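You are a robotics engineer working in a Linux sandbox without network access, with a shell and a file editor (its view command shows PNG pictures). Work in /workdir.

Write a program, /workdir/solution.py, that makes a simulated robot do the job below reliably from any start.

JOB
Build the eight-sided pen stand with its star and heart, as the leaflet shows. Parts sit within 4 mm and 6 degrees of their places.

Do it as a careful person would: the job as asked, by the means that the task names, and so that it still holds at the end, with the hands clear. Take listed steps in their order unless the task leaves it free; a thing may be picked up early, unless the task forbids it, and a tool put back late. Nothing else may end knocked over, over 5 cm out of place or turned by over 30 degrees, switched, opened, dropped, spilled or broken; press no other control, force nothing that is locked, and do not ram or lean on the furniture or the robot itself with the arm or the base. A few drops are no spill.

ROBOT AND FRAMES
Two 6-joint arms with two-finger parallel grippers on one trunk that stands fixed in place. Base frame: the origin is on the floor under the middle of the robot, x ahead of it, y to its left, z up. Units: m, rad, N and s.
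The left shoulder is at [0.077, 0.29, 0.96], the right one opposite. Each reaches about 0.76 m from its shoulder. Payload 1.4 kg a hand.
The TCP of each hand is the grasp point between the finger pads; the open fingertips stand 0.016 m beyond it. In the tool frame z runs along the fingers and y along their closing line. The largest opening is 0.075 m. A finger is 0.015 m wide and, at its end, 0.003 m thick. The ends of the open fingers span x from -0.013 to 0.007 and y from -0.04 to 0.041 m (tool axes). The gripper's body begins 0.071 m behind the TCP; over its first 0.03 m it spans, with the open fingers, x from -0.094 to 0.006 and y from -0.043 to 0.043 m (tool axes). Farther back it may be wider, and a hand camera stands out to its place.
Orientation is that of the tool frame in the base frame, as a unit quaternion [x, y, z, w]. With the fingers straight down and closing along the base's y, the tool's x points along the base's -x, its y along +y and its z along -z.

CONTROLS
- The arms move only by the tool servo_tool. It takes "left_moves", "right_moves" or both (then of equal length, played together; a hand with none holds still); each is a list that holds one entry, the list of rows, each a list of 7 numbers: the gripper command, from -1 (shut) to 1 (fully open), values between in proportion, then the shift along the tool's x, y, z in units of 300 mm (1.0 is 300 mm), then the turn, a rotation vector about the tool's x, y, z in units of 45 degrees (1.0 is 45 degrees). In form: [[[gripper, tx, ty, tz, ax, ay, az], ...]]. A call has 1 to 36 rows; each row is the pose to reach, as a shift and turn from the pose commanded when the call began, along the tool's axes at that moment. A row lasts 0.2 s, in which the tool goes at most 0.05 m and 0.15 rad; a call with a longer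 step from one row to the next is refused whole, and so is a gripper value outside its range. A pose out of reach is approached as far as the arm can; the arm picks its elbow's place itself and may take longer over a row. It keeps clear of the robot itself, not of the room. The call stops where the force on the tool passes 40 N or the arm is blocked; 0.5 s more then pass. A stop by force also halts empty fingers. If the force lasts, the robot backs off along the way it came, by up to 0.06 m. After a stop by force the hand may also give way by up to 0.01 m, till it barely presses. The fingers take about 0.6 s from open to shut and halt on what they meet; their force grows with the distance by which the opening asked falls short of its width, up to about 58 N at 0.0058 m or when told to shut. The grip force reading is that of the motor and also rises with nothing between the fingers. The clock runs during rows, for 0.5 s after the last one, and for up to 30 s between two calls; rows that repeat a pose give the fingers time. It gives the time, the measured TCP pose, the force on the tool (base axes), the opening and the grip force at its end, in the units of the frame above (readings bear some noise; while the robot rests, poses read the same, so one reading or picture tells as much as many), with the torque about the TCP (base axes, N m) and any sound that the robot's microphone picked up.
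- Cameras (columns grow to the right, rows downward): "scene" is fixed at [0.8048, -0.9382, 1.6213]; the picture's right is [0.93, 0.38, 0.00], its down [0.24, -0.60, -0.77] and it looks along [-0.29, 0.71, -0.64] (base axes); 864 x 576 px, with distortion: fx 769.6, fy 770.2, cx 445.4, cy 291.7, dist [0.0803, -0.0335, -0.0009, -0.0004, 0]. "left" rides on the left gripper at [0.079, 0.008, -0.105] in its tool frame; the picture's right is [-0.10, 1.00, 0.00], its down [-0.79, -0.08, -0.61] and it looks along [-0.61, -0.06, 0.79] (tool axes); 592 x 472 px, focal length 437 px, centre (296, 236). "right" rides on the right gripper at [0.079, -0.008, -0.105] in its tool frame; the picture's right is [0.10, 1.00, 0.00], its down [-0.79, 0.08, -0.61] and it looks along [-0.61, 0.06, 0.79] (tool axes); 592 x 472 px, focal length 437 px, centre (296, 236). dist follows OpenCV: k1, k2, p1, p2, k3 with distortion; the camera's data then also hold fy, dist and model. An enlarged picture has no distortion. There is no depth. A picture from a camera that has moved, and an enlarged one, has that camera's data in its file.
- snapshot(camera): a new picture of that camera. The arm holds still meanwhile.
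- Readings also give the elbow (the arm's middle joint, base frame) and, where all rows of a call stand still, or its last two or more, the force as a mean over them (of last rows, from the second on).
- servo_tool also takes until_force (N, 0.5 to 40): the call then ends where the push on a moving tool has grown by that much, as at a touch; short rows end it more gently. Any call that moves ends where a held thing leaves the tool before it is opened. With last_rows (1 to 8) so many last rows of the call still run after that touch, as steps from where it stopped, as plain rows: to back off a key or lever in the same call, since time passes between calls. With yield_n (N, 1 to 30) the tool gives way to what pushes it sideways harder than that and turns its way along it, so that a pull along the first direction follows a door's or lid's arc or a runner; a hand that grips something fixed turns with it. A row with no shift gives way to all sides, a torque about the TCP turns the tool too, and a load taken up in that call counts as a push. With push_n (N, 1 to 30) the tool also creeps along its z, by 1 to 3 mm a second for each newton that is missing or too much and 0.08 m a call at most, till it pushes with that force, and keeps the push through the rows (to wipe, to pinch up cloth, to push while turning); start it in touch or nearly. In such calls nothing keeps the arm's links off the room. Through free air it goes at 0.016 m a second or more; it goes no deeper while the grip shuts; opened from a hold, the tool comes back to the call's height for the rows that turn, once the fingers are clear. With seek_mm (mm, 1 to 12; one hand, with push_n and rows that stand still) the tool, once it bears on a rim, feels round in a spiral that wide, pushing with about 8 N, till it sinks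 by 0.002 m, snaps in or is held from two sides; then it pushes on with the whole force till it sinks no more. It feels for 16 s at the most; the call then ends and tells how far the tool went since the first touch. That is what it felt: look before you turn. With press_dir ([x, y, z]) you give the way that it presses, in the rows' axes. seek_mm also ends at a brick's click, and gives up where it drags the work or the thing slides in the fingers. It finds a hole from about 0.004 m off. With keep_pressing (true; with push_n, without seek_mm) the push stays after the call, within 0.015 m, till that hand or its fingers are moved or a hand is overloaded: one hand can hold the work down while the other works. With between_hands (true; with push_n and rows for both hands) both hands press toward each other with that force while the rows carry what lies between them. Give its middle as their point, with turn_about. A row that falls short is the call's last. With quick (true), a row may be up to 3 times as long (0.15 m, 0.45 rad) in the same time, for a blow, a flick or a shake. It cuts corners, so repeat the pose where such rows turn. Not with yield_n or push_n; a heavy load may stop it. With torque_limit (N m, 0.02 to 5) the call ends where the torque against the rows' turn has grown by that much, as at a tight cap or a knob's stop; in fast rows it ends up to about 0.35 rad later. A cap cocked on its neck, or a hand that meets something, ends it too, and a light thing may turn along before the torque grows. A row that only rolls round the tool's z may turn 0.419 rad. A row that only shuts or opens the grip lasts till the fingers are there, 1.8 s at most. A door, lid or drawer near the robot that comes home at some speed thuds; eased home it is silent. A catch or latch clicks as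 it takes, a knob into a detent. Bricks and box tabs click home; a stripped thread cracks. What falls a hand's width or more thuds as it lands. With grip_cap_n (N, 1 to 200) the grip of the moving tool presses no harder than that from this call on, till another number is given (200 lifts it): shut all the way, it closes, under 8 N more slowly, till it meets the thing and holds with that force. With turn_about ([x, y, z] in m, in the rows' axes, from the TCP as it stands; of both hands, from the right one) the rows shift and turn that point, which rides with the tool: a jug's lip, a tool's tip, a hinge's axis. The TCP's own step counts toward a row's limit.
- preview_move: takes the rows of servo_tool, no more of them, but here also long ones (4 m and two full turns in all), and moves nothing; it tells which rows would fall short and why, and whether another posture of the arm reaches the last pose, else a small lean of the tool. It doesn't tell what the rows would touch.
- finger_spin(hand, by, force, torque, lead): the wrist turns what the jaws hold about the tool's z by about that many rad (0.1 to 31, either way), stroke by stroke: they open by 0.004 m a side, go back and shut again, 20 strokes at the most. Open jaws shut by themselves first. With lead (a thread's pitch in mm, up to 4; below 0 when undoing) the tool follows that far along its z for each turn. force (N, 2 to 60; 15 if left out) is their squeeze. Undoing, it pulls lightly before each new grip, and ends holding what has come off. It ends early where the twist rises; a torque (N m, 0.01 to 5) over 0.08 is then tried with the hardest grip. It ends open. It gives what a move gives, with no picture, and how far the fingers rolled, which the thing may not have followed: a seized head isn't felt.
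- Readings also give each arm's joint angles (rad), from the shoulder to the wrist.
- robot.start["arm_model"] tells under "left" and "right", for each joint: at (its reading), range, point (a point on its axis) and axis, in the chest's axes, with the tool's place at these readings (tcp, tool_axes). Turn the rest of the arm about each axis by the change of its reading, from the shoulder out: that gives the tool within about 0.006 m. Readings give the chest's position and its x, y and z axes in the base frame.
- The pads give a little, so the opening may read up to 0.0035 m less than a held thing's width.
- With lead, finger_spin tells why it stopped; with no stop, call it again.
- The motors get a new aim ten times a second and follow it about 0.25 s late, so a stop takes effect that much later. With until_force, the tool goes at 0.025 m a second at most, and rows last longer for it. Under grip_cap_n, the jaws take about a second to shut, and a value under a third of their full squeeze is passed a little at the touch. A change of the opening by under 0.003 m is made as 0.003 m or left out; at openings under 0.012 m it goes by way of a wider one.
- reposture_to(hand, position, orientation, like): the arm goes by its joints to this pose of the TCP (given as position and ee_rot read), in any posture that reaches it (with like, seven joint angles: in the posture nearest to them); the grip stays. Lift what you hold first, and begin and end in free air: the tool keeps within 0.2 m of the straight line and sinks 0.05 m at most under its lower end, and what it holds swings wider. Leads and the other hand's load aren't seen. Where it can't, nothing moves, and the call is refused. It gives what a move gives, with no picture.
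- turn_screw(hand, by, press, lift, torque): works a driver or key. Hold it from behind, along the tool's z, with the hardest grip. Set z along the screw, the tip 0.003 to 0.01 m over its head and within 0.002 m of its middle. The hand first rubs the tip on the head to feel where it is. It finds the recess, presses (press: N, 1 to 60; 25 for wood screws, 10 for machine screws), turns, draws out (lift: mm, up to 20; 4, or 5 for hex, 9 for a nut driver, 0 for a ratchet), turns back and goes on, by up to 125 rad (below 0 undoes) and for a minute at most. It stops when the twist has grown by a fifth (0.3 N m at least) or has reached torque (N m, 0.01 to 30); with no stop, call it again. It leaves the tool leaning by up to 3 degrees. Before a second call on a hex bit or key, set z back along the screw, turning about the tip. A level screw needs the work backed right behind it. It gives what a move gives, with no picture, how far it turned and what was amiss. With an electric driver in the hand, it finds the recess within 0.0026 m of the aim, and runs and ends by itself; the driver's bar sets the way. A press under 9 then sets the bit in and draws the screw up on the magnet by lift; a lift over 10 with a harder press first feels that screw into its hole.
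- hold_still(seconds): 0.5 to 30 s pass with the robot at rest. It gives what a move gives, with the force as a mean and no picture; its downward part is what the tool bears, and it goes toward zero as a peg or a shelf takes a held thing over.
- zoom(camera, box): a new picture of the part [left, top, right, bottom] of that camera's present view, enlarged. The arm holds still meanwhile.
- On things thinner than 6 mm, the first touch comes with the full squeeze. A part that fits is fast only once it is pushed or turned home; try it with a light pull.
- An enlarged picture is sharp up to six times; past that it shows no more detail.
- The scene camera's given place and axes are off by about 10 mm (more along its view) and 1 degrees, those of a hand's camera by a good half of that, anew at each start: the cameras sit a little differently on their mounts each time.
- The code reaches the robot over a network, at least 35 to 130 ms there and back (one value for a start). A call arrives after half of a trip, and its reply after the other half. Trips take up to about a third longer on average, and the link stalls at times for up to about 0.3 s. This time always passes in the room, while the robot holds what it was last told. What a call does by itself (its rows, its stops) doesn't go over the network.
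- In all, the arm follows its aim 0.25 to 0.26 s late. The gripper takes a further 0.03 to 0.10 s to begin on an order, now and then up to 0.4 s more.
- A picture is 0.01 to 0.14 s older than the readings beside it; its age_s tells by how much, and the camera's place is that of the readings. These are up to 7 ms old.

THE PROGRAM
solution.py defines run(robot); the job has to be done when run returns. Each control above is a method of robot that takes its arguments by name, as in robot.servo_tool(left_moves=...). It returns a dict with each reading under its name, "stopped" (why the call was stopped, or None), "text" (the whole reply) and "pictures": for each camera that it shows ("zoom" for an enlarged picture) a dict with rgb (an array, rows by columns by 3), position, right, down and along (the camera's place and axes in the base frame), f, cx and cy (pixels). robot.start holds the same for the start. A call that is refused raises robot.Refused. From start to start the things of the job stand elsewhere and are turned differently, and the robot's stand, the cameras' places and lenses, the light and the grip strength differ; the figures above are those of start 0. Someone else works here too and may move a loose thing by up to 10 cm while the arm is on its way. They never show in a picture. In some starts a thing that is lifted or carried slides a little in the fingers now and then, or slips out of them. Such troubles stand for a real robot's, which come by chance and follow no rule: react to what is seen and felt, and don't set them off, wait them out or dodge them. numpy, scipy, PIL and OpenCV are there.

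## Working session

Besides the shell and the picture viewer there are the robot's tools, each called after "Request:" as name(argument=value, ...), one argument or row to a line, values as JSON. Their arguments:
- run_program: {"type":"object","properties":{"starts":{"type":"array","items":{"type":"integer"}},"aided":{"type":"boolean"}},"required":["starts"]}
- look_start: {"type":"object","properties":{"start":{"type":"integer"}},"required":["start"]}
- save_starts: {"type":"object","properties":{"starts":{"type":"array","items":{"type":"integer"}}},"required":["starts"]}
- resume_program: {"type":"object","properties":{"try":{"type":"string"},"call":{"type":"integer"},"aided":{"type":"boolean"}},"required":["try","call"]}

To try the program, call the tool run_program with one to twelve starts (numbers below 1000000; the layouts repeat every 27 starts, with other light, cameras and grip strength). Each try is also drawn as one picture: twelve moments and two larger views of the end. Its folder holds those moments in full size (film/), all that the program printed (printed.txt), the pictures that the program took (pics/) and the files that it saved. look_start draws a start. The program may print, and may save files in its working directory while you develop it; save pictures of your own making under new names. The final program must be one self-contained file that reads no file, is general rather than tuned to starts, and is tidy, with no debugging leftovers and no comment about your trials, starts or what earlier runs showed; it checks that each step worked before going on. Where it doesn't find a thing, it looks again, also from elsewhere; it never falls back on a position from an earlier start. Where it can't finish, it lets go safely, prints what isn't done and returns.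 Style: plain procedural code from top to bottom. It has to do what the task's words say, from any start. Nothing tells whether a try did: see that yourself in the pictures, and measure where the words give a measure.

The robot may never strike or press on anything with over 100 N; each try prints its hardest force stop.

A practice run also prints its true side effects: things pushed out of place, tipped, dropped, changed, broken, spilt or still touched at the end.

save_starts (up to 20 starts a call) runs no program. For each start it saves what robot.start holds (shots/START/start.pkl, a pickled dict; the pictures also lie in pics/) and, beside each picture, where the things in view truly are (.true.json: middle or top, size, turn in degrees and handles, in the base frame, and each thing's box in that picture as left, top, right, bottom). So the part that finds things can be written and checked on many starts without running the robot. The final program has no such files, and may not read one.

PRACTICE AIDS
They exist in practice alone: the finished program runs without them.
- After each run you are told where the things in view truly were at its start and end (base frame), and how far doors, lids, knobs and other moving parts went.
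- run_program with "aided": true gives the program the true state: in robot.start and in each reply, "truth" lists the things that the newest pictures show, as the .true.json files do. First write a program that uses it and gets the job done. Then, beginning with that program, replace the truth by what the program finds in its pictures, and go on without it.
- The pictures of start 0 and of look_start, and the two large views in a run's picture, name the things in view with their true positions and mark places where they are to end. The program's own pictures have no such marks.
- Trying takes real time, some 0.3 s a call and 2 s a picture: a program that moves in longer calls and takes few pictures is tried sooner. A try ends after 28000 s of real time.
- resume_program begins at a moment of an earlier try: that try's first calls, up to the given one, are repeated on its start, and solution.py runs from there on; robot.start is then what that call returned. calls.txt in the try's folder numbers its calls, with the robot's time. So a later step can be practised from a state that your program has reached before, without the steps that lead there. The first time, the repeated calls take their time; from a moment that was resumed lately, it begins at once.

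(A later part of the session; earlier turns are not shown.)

```bash
cd /workdir && cat src/g_look.py src/g_room.py src/h_start.py src/i_handle.py
```

```text
# ---------------------------------------------------------------- looking, and learning the arms' errors

FINGERTIPS = np.array([(4.5, -39.5, 16), (4.5, 40.5, 16)]) * MM
CLEAR_RAY = np.array([-np.sin(21 * DEG), 0, np.cos(21 * DEG)])
LEVEL = [0.02, 0.02, 1e-6, 1e-5, 1e-5, 10 * DEG]
KEY_COLOUR = dict(holder=WOOD, base=MAGENTA, rim=MAGENTA, liner=PINK)
PERIOD = dict(holder=2 * np.pi, base=2 * np.pi, rim=45 * DEG, liner=1 * DEG, plain=np.pi, green=np.pi, star=np.pi, heart=np.pi)


def camera_pose(camera):
    if camera == "scene":
        return job.scene_camera
    arm = job.arms[camera]
    return tool(camera) @ true_mount(arm.mount, arm.errors)


def look(camera, points=None, margin=0.0):
    """A view of these points with a margin (m) round them, or of all that the camera sees."""
    whole = dict(job.lenses[camera], camera=camera_pose(camera))
    low, high = np.zeros(2), whole["size"].astype(float)
    if points is not None:
        pixels = np.clip(project(whole, points), low, high)
        pad = 6 + margin * whole["f"] / np.linalg.norm(np.mean(points, 0) - whole["camera"][:3, 3])
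        half = high * np.clip(((np.ptp(pixels, axis=0) + 2 * pad) / high).max(), 1 / 6, 1) / 2
        middle = np.clip((pixels.min(0) + pixels.max(0)) / 2, half, high - half)
        low, high = middle - half, middle + half
    reply = call("zoom", camera=camera, box=[int(round(x)) for x in (*low, *high)])
    return dict(make_view(reply["pictures"]["zoom"], whole["white"]), camera=camera_pose(camera))


def view_pose(hand, target, heading, tilt, distance):
    """A tool pose from which the hand's camera sees the target clear of the fingers."""
    frame = hand_pose(target, heading, tilt)
    return frame @ pose(-job.arms[hand].mount[:3, 3] - distance * CLEAR_RAY)


def calibrate(hand):
    """Fits the arm's errors to where its camera was seen to be, and to where it sees its own fingertips."""
    arm = job.arms[hand]

    def misfits(errors):
        mount = true_mount(arm.mount, errors)
        found = [errors / ERROR_SPREAD]
        for q, camera, point in arm.sightings:
            slip = true_tool(hand, q, errors) @ mount @ inv(camera)
            found += [(carry(slip, point) - point) / MM, rotvec(slip) / (0.4 * DEG)]
        if arm.tips is not None:
            seen = carry(inv(mount), FINGERTIPS)
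            found.append((seen[:, :2] / seen[:, 2:] - arm.tips).ravel() / 0.002)
        return np.concatenate(found)

    arm.errors = least_squares(misfits, arm.errors, x_scale=ERROR_SPREAD, loss="soft_l1", f_scale=2.0, max_nfev=8).x


def find_fingertips(hand, view):
    """Where the open fingers end in the hand's own picture, as directions; None if they don't stand out."""
    own = dict(view, camera=true_mount(job.arms[hand].mount, job.arms[hand].errors))
    _, patches = cv2.connectedComponents((view["classes"] == DARK).astype(np.uint8))
    tips = []
    for tip in FINGERTIPS:
        column, row = project(own, tip + (-10 * MM, 0.2 * tip[1], -40 * MM)).astype(int)
        rows, columns = np.nonzero((patches == patches[row, column]) & (patches > 0))
        near = np.abs(columns - project(own, tip)[0]) < 50
        if not near.any():
            return None
        top = near & (rows <= rows[near].min() + 1)
        tips.append((columns[top].mean(), rows[near].min()))
        if np.ptp(columns[top]) > 12 or np.linalg.norm(tips[-1] - project(own, tip)) > 60:
            return None
    return (np.array(tips) - view["centre"]) / view["f"]


def sight(hand, view, names, doubt):
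    """Learns from a hand's view of things whose places are known. Gives whether they matched."""
    things = things_of(names)
    if aim_camera(view, things, things_of(standing(*names)), doubt) < 0.4:
        return False
    points = points_of(things)
    point = points[within(view, project(view, points))].mean(0)
    arm = job.arms[hand]
    arm.sightings = arm.sightings[:6] + arm.sightings[6:][-12:] + [(joints(hand), view["camera"], point)]
    calibrate(hand)
    return True


def learn_arm(hand, names):
    """Views the things from several sides to learn the arm's errors."""
    arm = job.arms[hand]
    target = np.mean([job.poses[name][:3, 3] for name in names[:2]], 0) + 0.04 * UP
    tips = []
    for swing, tilt, distance in ((0, 10, 0.33), (50, 15, 0.33), (25, 30, 0.36), (-25, 25, 0.36), (-55, 5, 0.33), (0, 25, 0.31)):
        goals = [view_pose(hand, target, bearing(hand, target) + swing * DEG, (tilt + more) * DEG, distance) for more in (0, 10, -10, 20, -20)]
        goals = [goal for goal in goals if joints_for(hand, goal)[1] > 0.01 and clearances(hand, [goal], FULL_OPENING)[0] > 0.045]
        if not goals:
            continue
        travel(hand, goals[0])
        view = look(hand)
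        tips += [found for found in [find_fingertips(hand, view)] if found is not None]
        arm.tips = np.median(tips, 0) if tips else None
        sight(hand, view, names, 0.03 if arm.sightings else 0.06)
    if len(arm.sightings) < 3 or arm.tips is None:
        raise Stuck(f"the {hand} camera does not make out the parts")


def displace(names, motion):
    for name in names:
        job.poses[name] = motion @ job.poses[name]


def refit(name, doubt, spread=LEVEL):
    """Measures a thing on the table, and what stands in it, near its last known place. Gives whether it is there."""
    names = group_of(name)
    things, others = things_of(names), things_of(standing(*names))
    view = look("scene", points_of(things), doubt + 0.01)
    step = slide_level(view, things, others, doubt)[0] if doubt > 4 * MM else np.eye(4)
    things = moved(step, things)
    if name == "base":
        things, others = things[:1], others + things[1:]
    motion, share = fit([view], things, others, reaches_for(min(doubt, 0.015)), spread)
    if share > 0.5:
        displace(names, motion @ step)
    return share > 0.5


def find(name, spread=LEVEL):
    """Finds a thing, and what stands in it, anywhere in the scene camera's picture. Gives whether it is there."""
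    names = group_of(name)
    before = {member: job.poses[member] for member in names}
    for guess in search(look("scene"), things_of(names), things_of(standing(*names)), KEY_COLOUR[name], PERIOD[name])[:3]:
        displace(names, guess)
        if refit(name, 0.015, spread):
            return True
        job.poses.update(before)
    return False


def locate(name):
    """Makes sure of where a thing on the table is."""
    if not refit(name, 0.02) and not find(name):
        raise Stuck(f"the {name} is not to be seen")


# ---------------------------------------------------------------- the free part of the table

CELL = 4 * MM
MAP_CORNER, MAP_SIZE = np.array([0.0, -0.7]), (275, 300)


def map_table(view, things):
    """For each cell of the table's level, how far it lies from all that is neither bare table nor one of the things."""
    cells = MAP_CORNER + CELL * np.moveaxis(np.indices(MAP_SIZE), 0, -1)
    pixels = project(view, np.dstack([cells, np.full(MAP_SIZE, TABLE)])).astype(np.float32)
    shade = cv2.GaussianBlur(np.log(view["rgb"] + 0.05), (0, 0), 1.0)
    change = np.sqrt(sum(cv2.Sobel(shade, -1, *way, scale=1 / 8) ** 2 for way in ((1, 0), (0, 1)))).max(2)
    border = cv2.dilate(((change > 0.02) | (view["classes"] != OTHER)).astype(np.uint8), np.ones((3, 3)))
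    plain = (cv2.remap(border, pixels[..., 0], pixels[..., 1], cv2.INTER_NEAREST) == 0) & within(view, pixels)
    _, patches = cv2.connectedComponents(cv2.morphologyEx(plain.astype(np.uint8), cv2.MORPH_OPEN, np.ones((3, 3))), connectivity=4)
    covered = (trace(view, pixels.reshape(-1, 2), things)[2] >= 0).reshape(MAP_SIZE).astype(np.uint8)
    spanned = np.zeros(MAP_SIZE, np.uint8)
    cv2.fillConvexPoly(spanned, cv2.convexHull(((hull_points(things)[:, :2] - MAP_CORNER) / CELL).astype(np.int32)[:, ::-1].copy()), 1)
    bare = np.isin(patches, patches[(spanned > 0) & (patches > 0)])
    free = cv2.morphologyEx((bare | (covered > 0) | (spanned > 0)).astype(np.uint8), cv2.MORPH_CLOSE, np.ones((7, 7)))
    return cv2.distanceTransform(free, cv2.DIST_L2, 5) * CELL


def room_at(points):
    cells = np.clip(np.rint((np.asarray(points)[..., :2] - MAP_CORNER) / CELL).astype(int), 0, np.array(MAP_SIZE) - 1)
    return job.room[cells[..., 0], cells[..., 1]]


# ---------------------------------------------------------------- getting ready

STAVES = [f"stave {k}" for k in range(8)]


def begin(robot):
    job.robot, job.reading = robot, robot.start
    job.arms, job.lenses, job.poses, job.kinds, job.stands_in = {}, {}, {}, {}, {}
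    job.fitted = set()
    job.focus = np.array([0.55, -0.1, TABLE])
    for camera, picture in robot.start["pictures"].items():
        white = white_of(picture["rgb"])
        view = make_view(picture, white)
        job.lenses[camera] = dict(white=white, f=view["f"], centre=view["centre"], size=view["size"])
        if camera == "scene":
            job.scene_camera = view["camera"]
        else:
            job.arms[camera] = SimpleNamespace(
                aim=joints(camera), sent=joints(camera), grip=1.0, sag=np.zeros(6), errors=np.zeros(len(ERROR_SPREAD)),
                load=None, hold=None, mount=inv(read_tool(camera)) @ view["camera"], sightings=[], tips=None)


def park(hand):
    """Draws a hand back, out of the other's way, with its camera on the place of the work."""
    arm = job.arms[hand]
    spot = shoulder(hand) + 0.26 * turn(z=-18 * DEG)[:3, 0] + 0.04 * UP
    goal = hand_pose(spot, np.arctan2(*(job.focus - spot)[1::-1]), 15 * DEG)
    if gap_between(tool_at(hand, arm.aim), goal)[0] > 0.02:
        travel(hand, goal)
    if not arm.load and opening(hand) < 0.07:
        grip(hand, FULL_OPENING)


def find_holder():
    """Finds the holder, and by it corrects the scene camera and tells the plain staves from the green ones."""
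    names = ["holder", "star", "heart"] + STAVES
    for name, (kind, frame) in zip(names, full_holder(shift(z=TABLE))):
        job.kinds[name], job.poses[name] = kind, frame
    job.stands_in = {name: "holder" for name in names[1:]}
    if not find("holder", [0.02, 0.02, 0.01, 1 * DEG, 1 * DEG, 10 * DEG]):
        raise Stuck("the holder is not to be seen")
    seen = job.poses["holder"]
    levelling = about(2, yaw_of(seen), (*seen[:2, 3], TABLE)) @ inv(seen)
    job.scene_camera = levelling @ job.scene_camera
    displace(names, levelling)
    view = look("scene", points_of(things_of(names)), 0.01)
    aim_camera(view, things_of(names), [], 0.015)
    job.scene_camera = view["camera"]
    upper_half = np.outer(np.arange(70, 110, 4) * MM, UP)
    greenness = [np.mean(classes_at(view, project(view, carry(job.poses[name], upper_half))) == GREEN) for name in STAVES]
    for rank, k in enumerate(np.argsort(greenness)):
        job.kinds[STAVES[k]] = "plain" if rank < 4 else "green"


def survey():
    job.poses.clear()
    park("right")
    park("left")
    find_holder()
    for name in ("liner", "base", "rim"):
        job.kinds[name], job.poses[name] = name, shift(z=TABLE)
        if not find(name):
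            raise Stuck(f"the {name} is not to be seen")
    job.room = map_table(look("scene"), things_of(standing()))
    choose_work_place()
    for hand in ("left", "right"):
        learn_arm(hand, ["holder", "base", "liner"] + group_of("holder")[1:])
        park(hand)


# ---------------------------------------------------------------- taking hold, measuring what is held, letting go

PAD = np.array([-4.5, 0, 5.5]) * MM
# For each kind of thing: the opening to come down with, its width between the fingers (mm), and the squeeze (N).
GRIPS = dict(liner=(75, 56, 8), rim=(30, 13.5, 30), plain=(26, 3, 200), green=(26, 3, 200), star=(26, 4, 200), heart=(26, 4, 200))
# For each part that goes into a hole: how high it is gripped, half its foot's width (mm), its lean on entering
# (degrees, forward), and the opening to let go with (mm).
STICKS = dict(plain=(107, 9.75, 5, 14), green=(107, 9.75, 5, 14), star=(112, 4.75, -10, 26), heart=(66, 4.75, -10, 22))


def pad_pose(point, heading, tilt):
    """As hand_pose, with the middle of the finger pads at the point."""
    return hand_pose(point, heading, tilt) @ pose(-PAD)


def load_pose(hand):
    return tool(hand) @ job.arms[hand].hold


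def tool_for(hand, frame):
    """The tool pose that gives the load this pose."""
    return frame @ inv(job.arms[hand].hold)


def facing(hand, name, hold, spot):
    """The spot, turned as far as the thing's symmetry allows so that the hand points away from its shoulder."""
    period = PERIOD[job.kinds[name]]
    return spot @ turn(z=period * round(wrap(bearing(hand, spot[:3, 3]) - heading_of(spot @ inv(hold))) / period))


def upright(name):
    """The pose that a thing takes when the fingers close on it."""
    return about(2, yaw_of(job.poses[name]), job.poses[name][:3, 3])


def grasps_on(hand, name):
    """Tool poses in which to take a part, the best first."""
    kind, frame = job.kinds[name], upright(name)
    way = bearing(hand, frame[:3, 3])
    if kind == "liner":
        return [pad_pose(carry(frame, (0, 0, 0.056 + 0.0003 * (tilt - 45))), way + swing * DEG, tilt * DEG)
                for tilt in range(45, 71, 5) for swing in (0, 20, -20, 40, -40)]
    if kind == "rim":
        frame = frame @ turn(z=45 * DEG * round(wrap(way - yaw_of(frame)) / (45 * DEG)))
        flats = [frame @ turn(z=swing * DEG) for swing in (0, 45, -45)]
        return [pad_pose(carry(flat, np.array([2.3, side * 33.3, 20]) * MM), yaw_of(flat), tilt * DEG)
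                for flat in flats for tilt in (45, 50, 55) for side in (1, -1)]
    return [pad_pose(carry(frame, np.array([3, 0, STICKS[kind][0]]) * MM), yaw_of(frame), tilt * DEG) for tilt in range(35, 71, 5)]


def choose_grasp(hand, name, spot):
    """The grasp that is best clear and in reach both where the part is and where it is to go; None if there is none."""
    kind = job.kinds[name]
    width, lean = GRIPS[kind][0] * MM, STICKS[kind][2] * DEG if kind in STICKS else 0
    best, best_merit = None, 0
    for grasp in grasps_on(hand, name):
        hold = inv(grasp) @ upright(name)
        place = facing(hand, name, hold, spot)
        poses = [grasp, lifted(grasp, 0.03), place @ inv(hold), lifted(place, 0.03) @ turn(y=lean) @ inv(hold)]
        slack = min(joints_for(hand, frame)[1] for frame in poses)
        gap = min(clearances(hand, poses[:2], width, [name]).min(),
                  clearances(hand, poses[2:], width, [name] + (group_of("base") if name in STAVES else [])).min())
        merit = min(slack, 0.02) + 2 * min(gap, 0.006)
        if slack > 6 * MM and gap > 2 * MM and merit > best_merit + 1 * MM:
            best, best_merit = grasp, merit
    return best


def pinch(hand, name, grasp, wide, width, force):
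    """Comes down on a grasp with the fingers so wide, and shuts them; they have to stop at about this width."""
    support = job.stands_in.get(name, name)
    grip(hand, wide)
    travel(hand, raised(hand, grasp, 0.045, 0.03 if name == "liner" else 0.0))
    settle(hand, lifted(grasp, 0.026))
    before = job.poses[support]
    if not refit(support, 0.02) or gap_between(before, job.poses[support])[0] > 5 * MM:
        raise Stuck(f"the {job.kinds[support]} is not where it was")
    step_through(hand, grasp, pace=0.004)
    if gap_between(tool(hand), grasp)[0] > 3.5 * MM:
        nudge(hand, grasp)
    if abs(grip(hand, 0, force, 4 if force > 10 else 8) - width) > max(2 * MM, 0.2 * width):
        raise Stuck(f"the {hand} hand missed the {job.kinds[name]}")


def pick(hand, names, spot):
    """Lifts one of these parts, held so that it can be put at the spot."""
    arm = job.arms[hand]
    if arm.load:
        return
    locate(job.stands_in.get(names[0], names[0]))
    name, grasp = next(((name, grasp) for name in names for grasp in [choose_grasp(hand, name, spot)] if grasp is not None), (None, None))
    if name is None:
        raise Stuck(f"the {hand} hand cannot reach the {job.kinds[names[0]]} part")
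    wide, width, force = GRIPS[job.kinds[name]]
    pinch(hand, name, grasp, wide * MM, width * MM, force)
    off_centre = (inv(grasp) @ tool(hand))[1, 3]
    arm.load, arm.hold = name, shift(y=off_centre) @ inv(tool(hand)) @ upright(name)
    job.stands_in.pop(name, None)
    step_through(hand, lifted(grasp, 0.02), raised(hand, grasp, 0.04, 0), pace=0.006)


def stand_views(cameras, points, doubt, others):
    """Views of the base and these points, each matched to the base. The scene camera tells if the base has moved."""
    views = []
    for camera in cameras:
        base = things_of(["base"])
        ring = carry(job.poses["base"], np.c_[circle(0.055, 8), np.full(8, 0.02)])
        view = look(camera, np.vstack([ring, points]), doubt + 6 * MM)
        if camera == "scene":
            motion, share = fit([view], base, others, reaches_for(2.5 * doubt), LEVEL)
            if share < 0.4:
                raise Stuck("the base is not where it was")
            displace(group_of("base"), motion)
        else:
            share = aim_camera(view, base, others, 8 * MM)
        if share >= 0.4:
            views.append(view)
    return views


def measure(hand, name, frame, doubt, spread, pivot=None):
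    """Matches a part near a pose at the base, through the scene camera and that of the other hand. Gives its pose, or None."""
    part = [(job.kinds[name], frame)]
    views = stand_views(["scene", other_hand(hand)], points_of(part), doubt, things_of(standing("base", name)) + part)
    motion, share = fit(views, part, things_of(standing(name)), reaches_for(2.5 * doubt), spread, pivot)
    return motion @ frame if share > 0.3 else None


def measure_load(hand, doubt):
    """Measures how the hand holds its load."""
    arm = job.arms[hand]
    spread = [doubt] * 3 + [doubt / 0.5, doubt / 0.06, doubt / 0.5]
    seen = measure(hand, arm.load, load_pose(hand), doubt, spread, tool(hand) @ pose(PAD))
    if seen is None:
        raise Stuck(f"the {job.kinds[arm.load]} part is not where the {hand} hand should hold it")
    arm.hold = inv(tool(hand)) @ seen


def let_go(hand, width, place):
    """Opens the fingers, rises, and notes the load's place."""
    arm = job.arms[hand]
    here = tool(hand)
    job.poses[arm.load], arm.load = place, None
    grip(hand, width)
    step_through(hand, lifted(here, 0.02), raised(hand, here, 0.05, 0), pace=0.006)
```

```bash
cd /workdir && cat src/j_base.py src/k_build.py src/y_run.py; ls dev tmp | head -100
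```

```text
# ---------------------------------------------------------------- sliding and turning the base
# The left hand sets staves whose faces lie along its arm, so the base is turned for each pair of pockets.
# A turn of the base is told by the direction of its block, counted from the left arm's direction.

PLATE = prism(box(-104, 52, -52, 52), 6, 6.1, 0)["points"][:-4:12]
RADIUS = dict(liner=28 * MM, rim=43 * MM)
BLOCK_TURNS = (0, -90, -45, -135)


def plate_points(frames):
    return np.vstack([carry(frame, PLATE) for frame in frames])


def work_pose(block, across=None):
    """The base's pose beside the holder for a turn of it."""
    for along in np.arange(0.135, 0.2, 0.005):
        ring = carry(job.poses["holder"], (along, job.across if across is None else across, 0))
        frame = about(2, bearing("left", ring) + (block + 180) * DEG, ring)
        if gaps_to(plate_points([frame]), things_of(["holder"])).min() > 0.01:
            break
    return frame


def work_sweep(across=None):
    return [work_pose(block, across) for block in range(0, -136, -15)]


def choose_work_place():
    """Picks the place along the holder at which the base has most room to turn."""
    job.across = max(np.arange(-0.08, 0.05, 0.01), key=lambda across: min(
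        room_at(plate_points(work_sweep(across))).min(), 0.035) - 0.1 * abs(across + 0.03))
    job.focus = work_pose(-90)[:3, 3]


def loose_parts():
    return [name for name in standing() if name in RADIUS and name not in job.stands_in]


def in_the_way(name, path):
    centre = job.poses[name][None, :3, 3] + 6 * MM * UP
    gaps = np.linalg.norm(plate_points(path) - centre, axis=1).reshape(len(path), -1).min(1) - RADIUS[name]
    return gaps.min() < min(0.012, gaps[0] - 2 * MM)


def base_routes(goal):
    """Ways for the base to slide to a goal, turning either way round about some place."""
    start = job.poses["base"]
    swing = wrap(yaw_of(goal) - yaw_of(start))
    first, last = start[:3, 3], goal[:3, 3]
    grid = [carry(job.poses["holder"], (x, y, 0)) for x in np.arange(0.14, 0.33, 0.03) for y in np.arange(-0.11, 0.08, 0.03)]
    for via in [(first + last) / 2, first, last] + grid:
        for angle in (swing, swing - np.copysign(2 * np.pi, swing)):
            for share in (0.5, 0):
                stops = np.array([(*first, 0), (*via, share * angle), (*via, (1 - share) * angle), (*last, angle)])
                lengths = np.r_[0, np.cumsum(np.linalg.norm(np.diff(stops, axis=0) * (1, 1, 1, 0.1), axis=1) + 1e-6)]
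                marks = np.linspace(0, lengths[-1], int(lengths[-1] / 0.008) + 3)
                rows = np.array([np.interp(marks, lengths, column) for column in stops.T]).T
                yield lengths[-1], [about(2, yaw_of(start) + row[3], row[:3]) for row in rows]


def plan_slide(goal):
    """The base's poses on the shortest way that is clear of the holder and the table's limits, and of loose parts if it can."""
    def cost(route):
        length, path = route
        points = plate_points(path)
        gaps = np.minimum(room_at(points) - 5 * MM, gaps_to(points, things_of(["holder"]))).reshape(len(path), -1).min(1)
        farthest = max(np.hypot(*(frame[:3, 3] - shoulder("right"))[:2]) for frame in path[1:])
        return (length + 60 * max(min(0.008, gaps[0]) - gaps.min(), 0) + 20 * max(farthest - 0.69, 0)
                + 0.3 * sum(in_the_way(name, path) for name in loose_parts()))
    return min(base_routes(goal), key=cost)[1]


def set_aside(name, path):
    """Puts a loose part on a free spot, away from these poses of the base and from the hand that slides it."""
    spots = np.array([(x, y, TABLE) for x in np.arange(0.2, 0.8, 0.015) for y in np.arange(-0.55, 0.3, 0.015)])
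    obstacles = [("base", frame) for frame in path[::2]] + things_of(standing(name))
    distance = np.linalg.norm((spots - shoulder("right"))[:, :2], axis=1)
    margins = [room_at(spots) - RADIUS[name], gaps_to(spots + 6 * MM * UP, obstacles) - RADIUS[name] - 0.01, 0.69 - distance, distance - 0.42,
               carry(inv(job.poses["holder"]), spots)[:, 0]]
    if name == "liner":
        wrists = [frame[:3, 3] - 0.11 * turn(z=bearing("right", frame[:3, 3]))[:3, 0] for frame in path]
        margins.append(cKDTree(wrists).query(spots)[0] - 0.07)
    merit = np.minimum(np.min(margins, 0), 0.025) - 0.04 * np.linalg.norm(spots - job.poses[name][:3, 3], axis=1)
    if np.min(margins, 0)[merit.argmax()] < 0:
        raise Stuck(f"there is no free place for the {name}")
    spot = pose(spots[merit.argmax()])
    pick("right", [name], spot)
    spot = facing("right", name, job.arms["right"].hold, spot)
    travel("right", raised("right", tool_for("right", spot), 0.04, 0))
    step_through("right", tool_for("right", lifted(spot, 0.02)), tool_for("right", lifted(spot, -1.5 * MM)))
    let_go("right", GRIPS[name][0] * MM, spot)
    park("right")
    locate(name)


def base_grasps():
    """Ways to hold the base: by a stave that stands in it, else by its boss. Each as (thing, tool pose, width, opening, force)."""
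    staves = [name for name in group_of("base") if name in STAVES]
    for name in staves:
        frame = job.poses[name]
        for quarter in range(4):
            heading, width = yaw_of(frame) + quarter * 90 * DEG, (0.003, 0.019)[quarter % 2]
            if abs(wrap(heading - bearing("right", frame[:3, 3]))) < 80 * DEG:
                for tilt in (35, 45, 55):
                    yield name, pad_pose(carry(frame, (0, 0, 0.107)), heading, tilt * DEG), width, width + 0.02, 200
    if group_of("base") == ["base"]:
        boss = carry(job.poses["base"], (0, 0, 0.043))
        for tilt in range(35, 61, 5):
            for swing in sorted(range(-60, 61, 15), key=abs):
                yield "base", pad_pose(boss, bearing("right", boss) + swing * DEG, tilt * DEG), 0.047, FULL_OPENING, 200


def plan_stroke(path):
    """The grasp with which the right hand gets the base farthest along the path, and how many poses that is."""
    best, best_merit = (None, 0), 0
    for choice in base_grasps():
        name, grasp, _, wide, _ = choice
        tools = [frame @ inv(path[0]) @ grasp for frame in path]
        count = next((k for k, frame in enumerate(tools) if not in_reach("right", [frame, lifted(frame, 0.03)])), len(path))
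        gap = clearances("right", [grasp], wide, [name])[0]
        if count + 1 <= best_merit or count < 2 or gap < 1 * MM:
            continue
        count = int(np.cumprod(clearances("right", tools[:count], wide, group_of("base")) > 8 * MM).sum())
        merit = count + min(gap, 0.006) / 0.01
        if count > 1 and merit > best_merit:
            best, best_merit = (choice, count), merit
    return best


def slide_base(choice, path):
    """Takes hold of the base, slides it along these poses and lets go where it has got to."""
    name, grasp, width, wide, force = choice
    pinch("right", name, grasp, wide, width, force)
    relative = inv(job.poses["base"]) @ tool("right")
    job.arms["right"].aim = joints("right")
    play("right", [joints_for("right", lifted(frame @ relative, 1.5 * MM))[0] for frame in path + path[-1:]])
    displace(group_of("base"), path[-1] @ inv(job.poses["base"]))
    if name != "base" and refit("base", 0.02):
        step_through("right", job.poses["base"] @ relative)
    here = tool("right")
    grip("right", min(wide, width + 0.014) if name != "base" else wide)
    step_through("right", lifted(here, 0.02), raised("right", here, 0.05, 0), pace=0.006)


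def bring_base(block):
    """Gets the base to its place beside the holder, turned as asked, with no loose part where it has to turn."""
    for _ in range(7):
        locate("base")
        goal = work_pose(block)
        far, turned = gap_between(job.poses["base"], goal)
        if far < 0.015 and turned < 7 * DEG:
            return
        park("left")
        for name in loose_parts():
            locate(name)
        path = plan_slide(goal)
        choice, count = plan_stroke(path)
        blocking = [name for name in loose_parts() if in_the_way(name, path) or (name == "liner" and count < min(len(path), 5))]
        if blocking:
            set_aside(blocking[0], path + work_sweep())
        elif choice is None:
            raise Stuck("the right hand gets no hold on the base")
        else:
            slide_base(choice, path[:count])
            park("right")
    raise Stuck("the base does not get to its place")


# ---------------------------------------------------------------- the leaflet's steps

MOUTH, SEAT_DEPTH, RIM_SEAT = 29.6 * MM, 16 * MM, 117 * MM
SLOTS = dict(star=shift(-78 * MM, 24 * MM, MOUTH), heart=shift(-78 * MM, -24 * MM, MOUTH))
SIDE_STEPS = (-0.4, -0.4, -1.4, 0.6, -0.4, -2.4, 1.6, -1.4, 0.6)


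def pocket(angle):
    """The mouth of the pocket that lies in this direction (degrees) from the ring's middle, in the base's axes."""
    return turn(z=angle * DEG) @ shift(32.05 * MM, 0, MOUTH) @ turn(z=90 * DEG)


def target(hand, seat):
    """A place on the base, turned to suit the way that the hand holds its load."""
    arm = job.arms[hand]
    return facing(hand, arm.load, arm.hold, job.poses["base"] @ seat)


def offset_from(hand, seat):
    """Where the load is from a place on the base, in mm."""
    return (inv(target(hand, seat)) @ load_pose(hand))[:3, 3] / MM


def seat_load(hand, seat, width):
    """Stands the load straight in its seat, lets go of it, and makes sure that it stays so."""
    arm, name = job.arms[hand], job.arms[hand].load
    for _ in range(3):
        measure_load(hand, 2 * MM)
        top = inv(target(hand, seat)) @ load_pose(hand) @ shift(z=carry(inv(arm.hold), PAD)[2])
        if np.hypot(*top[:2, 3]) < 1.5 * MM:
            break
        nudge(hand, tool_for(hand, lifted(target(hand, seat), 1.5 * MM)))
    job.stands_in[name] = "base"
    let_go(hand, width, target(hand, seat))
    spread = [1 * MM, 1 * MM, 4 * MM, 3 * DEG, 3 * DEG, 1 * DEG] if hand == "left" else [4 * MM] * 3 + [3 * DEG] * 3
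    seen = measure(hand, name, job.poses[name], 6 * MM, spread)
    if seen is None:
        raise Stuck(f"the {job.kinds[name]} part is lost")
    middle = shift(z=points_of([(job.kinds[name], np.eye(4))])[:, 2].max() / 2)
    far, turned = gap_between(seen @ middle, job.poses[name] @ middle)
    if far > 3.5 * MM or turned > 5 * DEG:
        job.poses[name] = seen
        raise Stuck(f"the {job.kinds[name]} part sits crooked")
    job.fitted.add(name)


def lower_onto(seat, free):
    """Lowers the right hand's load onto a seat, from the height (mm) at which it is free of it.

    Where it lands on an edge, it is stirred lightly: that draws staves that lean out into the rim.
    """
    def at(x, y, z):
        return tool_for("right", target("right", seat) @ pose(np.array([x, y, z]) * MM))

    park("left")
    travel("right", raised("right", at(0, 0, free), 0.03, 0))
    measure_load("right", 8 * MM)
    for _ in range(6):
        settle("right", at(0, 0, free + 9))
        measure_load("right", 3 * MM)
        if np.hypot(*offset_from("right", seat)[:2]) > 2.5:
            continue
        step_through("right", at(0, 0, free - 5), pace=0.002)
        centre = np.zeros(2)
        for radius in (5, 7):
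            offset = offset_from("right", seat)
            if offset[2] > free - 2:
                centre -= 0.7 * offset[:2]
                step_through("right", *[at(x, y, free - 4) for x, y in circle(radius, 8, centre)], at(*centre, free - 5))
        if offset_from("right", seat)[2] < free - 2:
            step_through("right", at(0, 0, -2), pace=0.002)
            measure_load("right", 3 * MM)
            if offset_from("right", seat)[2] < 3 and lean_of(load_pose("right")) < 4 * DEG:
                return seat_load("right", seat, GRIPS[job.arms["right"].load][0] * MM)
        step_through("right", lifted(tool("right"), 0.012))
    raise Stuck(f"the {job.arms['right'].load} does not go down on its seat")


def insert(mouth, way):
    """Puts the foot of the left hand's load into a narrow hole, coming from one side of it (way).

    The part leans, lands with the low corner of its foot in the hole, and is pushed on till the rest follows.
    """
    _, half_width, lean, release = STICKS[job.kinds[job.arms["left"].load]]
    signs = np.array([np.sign(lean), way, 1])

    def at(x, y, z, leaning):
        low_corner = half_width * np.sin(leaning * abs(lean) * DEG)
        return tool_for("left", target("left", mouth) @ pose(signs * (x, y, z + low_corner) * MM)
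                        @ turn(-way * leaning * 2 * DEG, leaning * lean * DEG, 0))

    def foot():
        return signs * offset_from("left", mouth)

    park("right")
    travel("left", raised("left", at(-3, 32, 0, 0), 0.026, 0))
    step_through("left", at(-3, 22, 20, 0))
    measure_load("left", 8 * MM)
    for side in SIDE_STEPS:
        step_through("left", at(-3, side + 7, 13, 1), pace=0.005)
        for _ in range(3):
            nudge("left", at(-3, side, 8, 1))
            measure_load("left", 3 * MM)
            if abs(foot()[0] + 3) < 2.5 and abs(foot()[1] - side) < 0.8:
                break
        nudge("left", at(-2.5, side, -3, 1))
        for push in (1.5, 4.5, 7.5):
            if foot()[0] < 0.5 and foot()[2] > -3:
                step_through("left", at(push, side, -5, 0.9), pace=0.001)
        if foot()[2] > -3:
            step_through("left", at(1, side, -8, 0.6), pace=0.002)
        if foot()[2] < -2.5:
            step_through("left", at(0, 0, -10, 0.2), at(0, 0, -14, 0))
            if foot()[2] < -8:
                return seat_load("left", lifted(mouth, -SEAT_DEPTH), release * MM)
        step_through("left", at(-3, side, 10, 1), pace=0.004)
    raise Stuck(f"the {job.kinds[job.arms['left'].load]} part does not go into its hole")


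def place_base():
    """Brings the base beside the holder, at the nearer of the two turns for the plain staves."""
    locate("base")
    job.turns = sorted(BLOCK_TURNS[:2], key=lambda block: gap_between(job.poses["base"], work_pose(block))[1]) + list(BLOCK_TURNS[2:])
    bring_base(job.turns[0])


def fit_liner():
    pick("right", ["liner"], job.poses["base"] @ shift(z=MOUTH))
    lower_onto(shift(z=MOUTH), 12)
    park("right")


def fit_stave(number):
    block, outward = job.turns[number // 2], (1, -1)[number % 2]
    kind = "plain" if block % 90 == 0 else "green"
    mouth = pocket(90 * outward - block - 180)
    bring_base(block)
    names = [name for name in STAVES if job.kinds[name] == kind and name not in job.fitted]
    begun = [name for name in names if job.stands_in.get(name) != "holder"]
    pick("left", begun or names, job.poses["base"] @ lifted(mouth, -SEAT_DEPTH))
    insert(mouth, outward)


def fit_rim():
    park("left")
    locate("base")
    pick("right", ["rim"], job.poses["base"] @ shift(z=RIM_SEAT))
    lower_onto(shift(z=RIM_SEAT), 11)
    park("right")


def fit_ornament(name):
    locate("base")
    pick("left", [name], job.poses["base"] @ lifted(SLOTS[name], -SEAT_DEPTH))
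    insert(SLOTS[name], -1)


STEPS = ([("the parts are found", survey, ()), ("the base is in reach", place_base, ()), ("the liner is on", fit_liner, ())]
         + [(f"stave {number + 1} is in", fit_stave, (number,)) for number in range(8)]
         + [("the rim is on", fit_rim, ()), ("the star is in", fit_ornament, ("star",)), ("the heart is in", fit_ornament, ("heart",))])


def regroup():
    """After a mishap: frees the hands and draws them back."""
    for hand, arm in job.arms.items():
        if arm.load and opening(hand) < 0.4 * GRIPS[job.kinds[arm.load]][1] * MM:
            arm.load = None
        if not arm.load and arm.grip == -1:
            grip(hand, opening(hand) + 0.02)
        if tool(hand)[2, 3] < 0.95:
            here = tool(hand)
            step_through(hand, raised(hand, here, 0.025, 0), raised(hand, here, 0.05, 0), pace=0.006)
        send(hand, shaken(arm.sent))
        arm.aim = joints(hand)
        arm.sent = arm.aim + arm.sag
        park(hand)


def attempt(step, arguments):
    """Does a step, and again after a mishap. Gives whether it is done."""
    for number in range(4):
        try:
            if number:
                regroup()
            step(*arguments)
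            return True
        except (Stuck, job.robot.Refused) as trouble:
            print("Trouble:", trouble)
    return False


def run(robot):
    begin(robot)
    for number, (_, step, arguments) in enumerate(STEPS):
        if not attempt(step, arguments):
            print("Not so:", "; ".join(aim for aim, _, _ in STEPS[number:]))
            break
    attempt(regroup, ())
dev:
base0.py
build.py
ck.py
dry.py
ed.py
geo1.py
geo2.py
geo3.py
harness.py
kin.py
kp.py
lib.py
mont.py
sum.py
t1.py
taps.py
z1.py
zc.py

tmp:
a.png
a.py
b.png
b.py
cal12.pkl
col.py
dry0.txt
dry1.txt
dry2.txt
dry3.txt
e.py
err12.pkl
fr.py
g.pkl
leaflet.png
m.png
rect.py
src_ctx3
t1.py
t2.py
t3.py
t4.py
t5.py
t6.py
```

```bash
cd /workdir && cat dev/build.py dev/harness.py dev/ck.py dev/dry.py tmp/b.py dev/sum.py dev/ed.py; ls runs | tail -30; ls shots
```

```text
# build.py [dev [FROM_CHECKPOINT|-] [UPTO] [extra files]]
import sys,glob
parts=[open(f).read() for f in sorted(glob.glob('/workdir/src/[a-y]_*.py'))]
a=sys.argv[1:]
if a:
    src=None
    if len(a)>1 and a[1]!='-':
        run,step=a[1].split(':'); src=glob.glob('/workdir/runs/%s_*/ck_*_s%s.pkl'%(run,step))[0]; print(src)
    parts+=['\nFROM=%r\nUPTO=%s\n'%(src,a[2] if len(a)>2 else 99),open('/workdir/dev/harness.py').read()]+[open(f).read() for f in a[3:]]
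open('/workdir/solution.py','w').write(''.join(parts))
compile(''.join(parts),'solution.py','exec')


# ======== dev harness
import pickle, time, sys, traceback
np.set_printoptions(precision=1,suppress=True,linewidth=200)
DEV=SimpleNamespace(calls=0,n=0,t0=time.time(),truth=[],views=[],out=open('log.txt','w'),pics=False,last_truth='')
def say(*a):
    print('#%d'%DEV.calls,*a,file=DEV.out,flush=True)
def shout(*a): say(*a); print('#%d'%DEV.calls,*a)
_call=call
def call(control,**a):
    r=_call(control,**a); DEV.calls+=1; DEV.last=r
    if r.get('truth'):
        t=r['truth']; t=t.get('things',t) if isinstance(t,dict) else t
        DEV.truth=t
    if r.get('stopped'): shout('STOP',r['stopped'][:150])
    elif 'out of reach' in r.get('text',''): shout('OUT OF REACH')
    for line in r.get('text','').split('\n'):
        if 'sound' in line or 'hear' in line.split(':')[0]: say('SOUND',line[:150])
    return r
def pstr(F): return '(%.1f %.1f %.1f | %.1f %.1f %.1f)'%(*(F[:3,3]*1000),*(rotvec(F)/DEG))
def overlay(view,things,others=[],reach=2):
    im=np.clip(view['rgb'][...,::-1]*170,0,255).astype(np.uint8)
    if not things: return im
    o=outline_of(view,things,others)
    if len(o[0])==0: return im
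    f,w=find_edges(view,o,reach)
    for u,ww in zip(project(view,o[0]),w):
        cv2.circle(im,tuple((u*16).astype(int)),14,(0,255,0) if ww>0.1 else (255,0,0),-1,cv2.LINE_AA,4)
    return im
def show(tag,view,things=[],others=[]):
    DEV.n+=1; cv2.imwrite('v%04d_%d_%s.jpg'%(DEV.calls,DEV.n,tag),overlay(view,things,others))
def checkpoint(tag):
    d={k:v for k,v in vars(job).items() if k not in('robot','reading')}
    pickle.dump(d,open('ck_%d_%s.pkl'%(DEV.calls,tag),'wb'))
def restore(robot,path):
    vars(job).update(pickle.load(open(path,'rb'))); job.robot=robot; job.reading=robot.start
    DEV.calls=int(path.split('ck_')[-1].split('_')[0])
    if 'left_position' not in job.reading: call('hold_still',seconds=0.5)
def force(hand): return np.array(job.reading[hand+'_ft_force'])
def around(name,before=None,after=None):
    f=globals()[name]
    def g(*a,**k):
        b=before(*a,**k) if before else None
        try: r=f(*a,**k)
        except Stuck:
            if after: after('STUCK',b,*a,**k)
            raise
        if after: after(r,b,*a,**k)
        return r
    globals()[name]=g
_look=look
def look(*a,**k):
    v=_look(*a,**k); DEV.views=DEV.views[-3:]+[v]; return v
_fit=fit
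def fit(*a,**k):
    r=_fit(*a,**k); DEV.shares=getattr(DEV,'shares',[])[-3:]+[r[1]]; return r
def _ml(r,b,hand,doubt):
    a=job.arms[hand]; T=tool(hand)
    say('  measure',r or '',np.array(DEV.shares[-3:])*100,'change',pstr(inv(T@b[0])@load_pose(hand)),'base',pstr(inv(b[1])@job.poses['base'])[:10], 'at',pstr(inv(target(hand,DEV.seat))@load_pose(hand)))
    if DEV.pics or r:
        for v in DEV.views[-2:]: show('m',v,[(job.kinds[a.load],load_pose(hand))]+things_of(['base']),things_of(standing('base')))
around('measure_load',lambda hand,doubt:(job.arms[hand].hold.copy(),job.poses['base'].copy()),_ml)
def _me(r,b,hand,name,frame,doubt,*a):
    if name==job.arms[hand].load: return
    say('  confirm',name,np.array(DEV.shares[-3:])*100,pstr(inv(frame)@r) if isinstance(r,np.ndarray) else r)
    if not isinstance(r,np.ndarray) or DEV.shares[-1]<0.5:
        for v in DEV.views[-2:]: show('c',v,[(job.kinds[name],r if isinstance(r,np.ndarray) else frame)],things_of(standing(name)))
around('measure',None,_me)
def _rf(r,b,name,*a):
    say('  refit',name,r,'%.2f'%DEV.shares[-1],pstr(inv(b)@job.poses[name]))
    if not r or DEV.shares[-1]<0.6: show('refit',DEV.views[-1],things_of(group_of(name)),things_of(standing(*group_of(name))))
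around('refit',lambda name,*a:job.poses[name].copy(),_rf)
around('find',None,lambda r,b,name,*a:say('  find',name,r))
around('pinch',None,lambda r,b,hand,name,grasp,*a:say('  pinch',name,r or '','tilt %.0f off %.0f'%(np.arccos(-grasp[2,2])/DEG,wrap(heading_of(grasp)-bearing(hand,grasp[:3,3]))/DEG),'width',opening(hand),pstr(inv(grasp)@tool(hand))))
around('insert',lambda m,o:setattr(DEV,'seat',m))
around('lower_onto',lambda m,o:setattr(DEV,'seat',m))
around('offset_from',None,lambda r,b,hand,seat:say('    offset',r,'F',force(hand)))
around('set_aside',lambda n,p:say('ASIDE',n))
around('slide_base',lambda c,p:say('SLIDE',c[0],len(p)),lambda r,b,c,p:say('  slid',pstr(inv(p[-1])@job.poses['base'])))
around('sight',None,lambda r,b,*a:say('  sight',r,'%.2f'%DEV.shares[-1]))
around('regroup',lambda:say('REGROUP'))
_print=print
def print(*a,**k):
    if a and a[0]=='Trouble:': say('TROUBLE',*a[1:]); a=('#%d'%DEV.calls,)+a
    _print(*a,**k)
DEV.log=[]
def _sd(r,b,hand,c,**o):
    a=job.arms[hand]; DEV.log.append(dict(n=DEV.calls,hand=hand,by=[f.name for f in traceback.extract_stack()][-7:-2],aim=a.aim.copy(),sag=a.sag.copy(),sent=a.sent.copy(),q=joints(hand),q0=b,path=np.array(c),F=force(hand),load=a.load))
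around('send',lambda hand,c,**o:joints(hand),_sd)
def tell_truth():
    T=DEV.truth
    base=[t for t in T if t['name']=='pen stand base']
    if not base: return
    B=pose(base[0]['centre'])@turn(z=base[0]['yaw']*DEG)@shift(0.026,0,-base[0]['size'][2]/2)
    out=[]
    for t in T:
        p=carry(inv(B),t['centre'])*1000
        if t is not base[0] and np.hypot(*p[:2])<90: out.append('%s r%.0f a%.0f z%.0f t%d'%(t['name'].split()[0][:2]+t['name'].split()[-1][:2],np.hypot(*p[:2]),np.arctan2(p[1],p[0])/DEG,(t['foot_top_z'][0]-TABLE)*1000,t['tilt']))
    DEV.last_truth=', '.join(out); say('TRUTH',DEV.last_truth)
def run(robot):
    first=0
    if FROM: restore(robot,FROM); first=int(FROM.split('_')[-1][1:-4])
    else: begin(robot)
    for number in range(first,min(UPTO,len(STEPS))):
        aim,step,arguments=STEPS[number]
        checkpoint('s%d'%number); say('=====',number,aim,'%.0fs'%(time.time()-DEV.t0))
        if not attempt(step,arguments): shout('GAVE UP',aim); break
        if DEV.truth: tell_truth()
    else: checkpoint('s%d'%(number+1))
    attempt(regroup,()); look('scene',points_of(things_of(group_of('base'))),0.03) if 'base' in job.poses else 0; tell_truth()
    shout('FINAL',DEV.last_truth if DEV.truth else '')
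    pickle.dump(DEV.log,open('log.pkl','wb')); shout('end %.0fs'%(time.time()-DEV.t0))
# fake robot on a checkpoint: load(path)
src=open('dev/dry.py').read(); exec(src[:src.index('ims=[]')])
def load(pat):
    vars(job).update(pickle.load(open(glob.glob(pat)[0],'rb'))); job.robot=Fake(); job.reading={}
    for h,a in job.arms.items(): setq(h,a.aim); a.sent=a.aim; a.sag=a.sag*0; job.reading[h+'_width']=0.075
def pstr(F): return '(%.0f %.0f %.0f | %.0f)'%(*(F[:3,3]*1000),yaw_of(F)/DEG)
# dry run of the planning on saved layouts, with ideal arms and no vision
exec(open('dev/lib.py').read())
class Fake:
    class Refused(Exception): pass
NOTE=[]; CNT=[0,0]
def setq(hand,q):
    T=forward(hand,q); job.reading[hand+'_position']=T[:3,3]; job.reading[hand+'_ee_rot']=Rotation.from_matrix(T[:3,:3]).as_quat()
def send(hand,commands,**o):
    a=job.arms[hand]; CNT[0]+=1+len(commands)//37; CNT[1]+=len(commands)
    prev=a.sent
    for q in commands:
        f,t=gap_between(forward(hand,prev),forward(hand,q))
        if f>.05 or t>.15: NOTE.append('LONG %.3f %.2f'%(f,t))
        if q[2]<0.27 or (q<JOINT_LOW).any() or (q>JOINT_HIGH).any(): 
            import traceback; m='LIMIT(%s %s)'%([f.name for f in traceback.extract_stack()][-4:-2],np.flatnonzero((q<JOINT_LOW)|(q>JOINT_HIGH)))
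            if m not in NOTE: NOTE.append(m)
        prev=q
    a.sent=commands[-1]; setq(hand,a.sent)
LAG=LAG*0
def grip(hand,width,force=200,rows=4):
    CNT[0]+=1
    job.reading[hand+'_width']=width if width else W[0]; job.arms[hand].grip=2*width/FULL_OPENING-1; return opening(hand)
W=[0]; _pinch=pinch
def pinch(hand,name,grasp,wide,width,force):
    W[0]=width; NOTE.append('%s:%d/%d'%(name.replace('stave ','s')[:4],round(np.arccos(-grasp[2,2])/DEG),round(wrap(heading_of(grasp)-bearing(hand,grasp[:3,3]))/DEG))+('e' if width==0.019 else '')); _pinch(hand,name,grasp,wide,width,force)
def refit(*a,**k): return True
def measure(hand,name,frame,*a): return frame
_sa=set_aside
def set_aside(name,path): NOTE.append('ASIDE'); _sa(name,path)
_sb=slide_base
PATHS=[]
def slide_base(c,path): PATHS.append(path); _sb(c,path)
ims=[]
for s in map(int,sys.argv[1:]) if sys.argv[1:] else range(20):
    t0=time.time(); NOTE.clear(); PATHS.clear(); CNT[:]=[0,0]
    tr=truth_of(s); TT=true_things(tr); T=dict(TT); H=T['holder']
    st=pickle.load(open(f'shots/{s}/start.pkl','rb')); pic=st['pictures']['scene']
    r=Fake(); r.start=st; begin(r)
    v=make_view(pic,white_of(pic['rgb'])); aim_camera(v,TT,[],0.05); aim_camera(v,TT,[],0.01); job.room=map_table(v,TT)
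    names=['holder','star','heart']+STAVES
    for n,(k,F) in zip(names,full_holder(H)):
        job.poses[n]=F; job.kinds[n]=k if k!='stave' else min((t for t in TT if t[0] in('plain','green')),key=lambda t:np.linalg.norm(t[1][:3,3]-F[:3,3]))[0]
    job.stands_in={n:'holder' for n in names[1:]}
    for n in('liner','base','rim'): job.kinds[n]=n; job.poses[n]=T[n]
    choose_work_place(); park('right'); park('left'); rimpos=None
    try:
        for aim,step,args in STEPS[1:]:
            if step is fit_rim: rimpos=job.poses['rim']
            if step is fit_liner: linpos=job.poses['liner']
            step(*args); NOTE.append('|')
    except Stuck as e: NOTE.append('STUCK '+str(e))
    print(s,'y%.0f'%(job.across*1000),' '.join(NOTE).replace(' | ','|'),CNT,'%.0fs'%(time.time()-t0),flush=True)
    X,Y=np.meshgrid(np.arange(-120,640,2),np.arange(260,-300,-2)); P=carry(H,np.stack([X,Y,0*X],-1)*MM)
    U=project(v,P).astype(np.float32); im=cv2.remap(pic['rgb'][...,::-1],U[...,0],U[...,1],cv2.INTER_LINEAR).copy()
    px=lambda p:((carry(inv(H),p)[...,:2]/MM-(-120,260))/(2,-2)).astype(np.int32)
    for i,path in enumerate(PATHS):
        for F in path[::3]+path[-1:]: cv2.polylines(im,[px(carry(F,np.c_[box(-104,52,-52,52),[0]*4]*MM))],True,[(255,0,0),(0,150,0),(0,0,255),(0,0,0)][i%4],1)
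    if rimpos is not None: cv2.circle(im,tuple(px(rimpos[:3,3])),21,(200,0,200),2); cv2.circle(im,tuple(px(linpos[:3,3])),14,(0,200,255),2)
    ims.append(im)
montage(ims,5,1,labels=sys.argv[1:] or [str(i) for i in range(20)])
exec(open('dev/lib.py').read())
import multiprocessing as mp
def one(s):
    st=pickle.load(open(f'shots/{s}/start.pkl','rb')); pic=st['pictures']['scene']; TT=true_things(truth_of(s)); T=dict(TT)
    v=make_view(pic,white_of(pic['rgb'])); aim_camera(v,TT,[],0.05); out=[]
    known=[]
    for n in ('holder','liner','base','rim'):
        t0=time.time(); th=full_holder(shift(z=TABLE)) if n=='holder' else [(n,shift(z=TABLE))]
        r=search(v,th,known,KEY_COLOUR[n],PERIOD[n])
        ok=[i for i,m in enumerate(r) if np.linalg.norm(((m@th[0][1])-T[n])[:3,3])<0.015 and abs(wrap(yaw_of(m)-yaw_of(T[n]),PERIOD[n]))<12*DEG]
        out.append('%s %s/%d %.0fs'%(n,ok[:1],len(r),time.time()-t0)); known+=full_holder(T[n]) if n=='holder' else [(n,T[n])]
    return s,out
for r in mp.Pool(4).map(one,range(20)): print(*r)
import sys,re,glob
for r in sorted(glob.glob('runs/%s_*'%sys.argv[1])):
    L=open(r+'/log.txt').read().split('\n'); marks=[int(l.split()[0][1:]) for l in L if '=====' in l]+[int(L[-2].split()[0][1:])]
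    print(r[5:],'calls/step',[b-a for a,b in zip(marks,marks[1:])])
    print('   min shares: refit',sorted(float(l.split('True')[1].split()[0]) for l in L if 'refit' in l and 'True' in l)[:3],
      'measure',sorted(float(re.search(r'\[(.*?)\]',l).group(1).split()[-1]) for l in L if '  measure' in l)[:3],
      'confirm',sorted(float(re.search(r'\[(.*?)\]',l).group(1).split()[-1]) for l in L if 'confirm' in l)[:3])
    for l in L:
        if any(k in l for k in('SOUND','ASIDE','False')): print('   ',l[:140])
def sub(f,a,b,n=1):
    f='/workdir/'+f if '/' in f else __import__('glob').glob('/workdir/src/%s*.py'%f)[0]
    s=open(f).read(); assert a in s,(f,a); open(f,'w').write(s.replace(a,b) if n==0 else s.replace(a,b,n))
def cut(f,a,b,new):
    f='/workdir/'+f if '/' in f else __import__('glob').glob('/workdir/src/%s*.py'%f)[0]
    s=open(f).read(); i=s.index(a); j=s.index(b,i+1) if b else len(s); open(f,'w').write(s[:i]+new+s[j:])
003_start12
004_start12
005_start19
006_start12
007_start12
008_start12
009_start12
010_start12
011_start12
012_start12
013_start12
014_start12
015_start12
016_start12
017_start12
018_start3
019_start3
020_start3
021_start1
021_start2
021_start4
021_start5
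022_start10
022_start11
022_start4
022_start5
022_start6
022_start7
022_start8
022_start9
0
1
10
11
12
13
14
15
16
17
18
19
2
3
4
5
6
7
8
9
```

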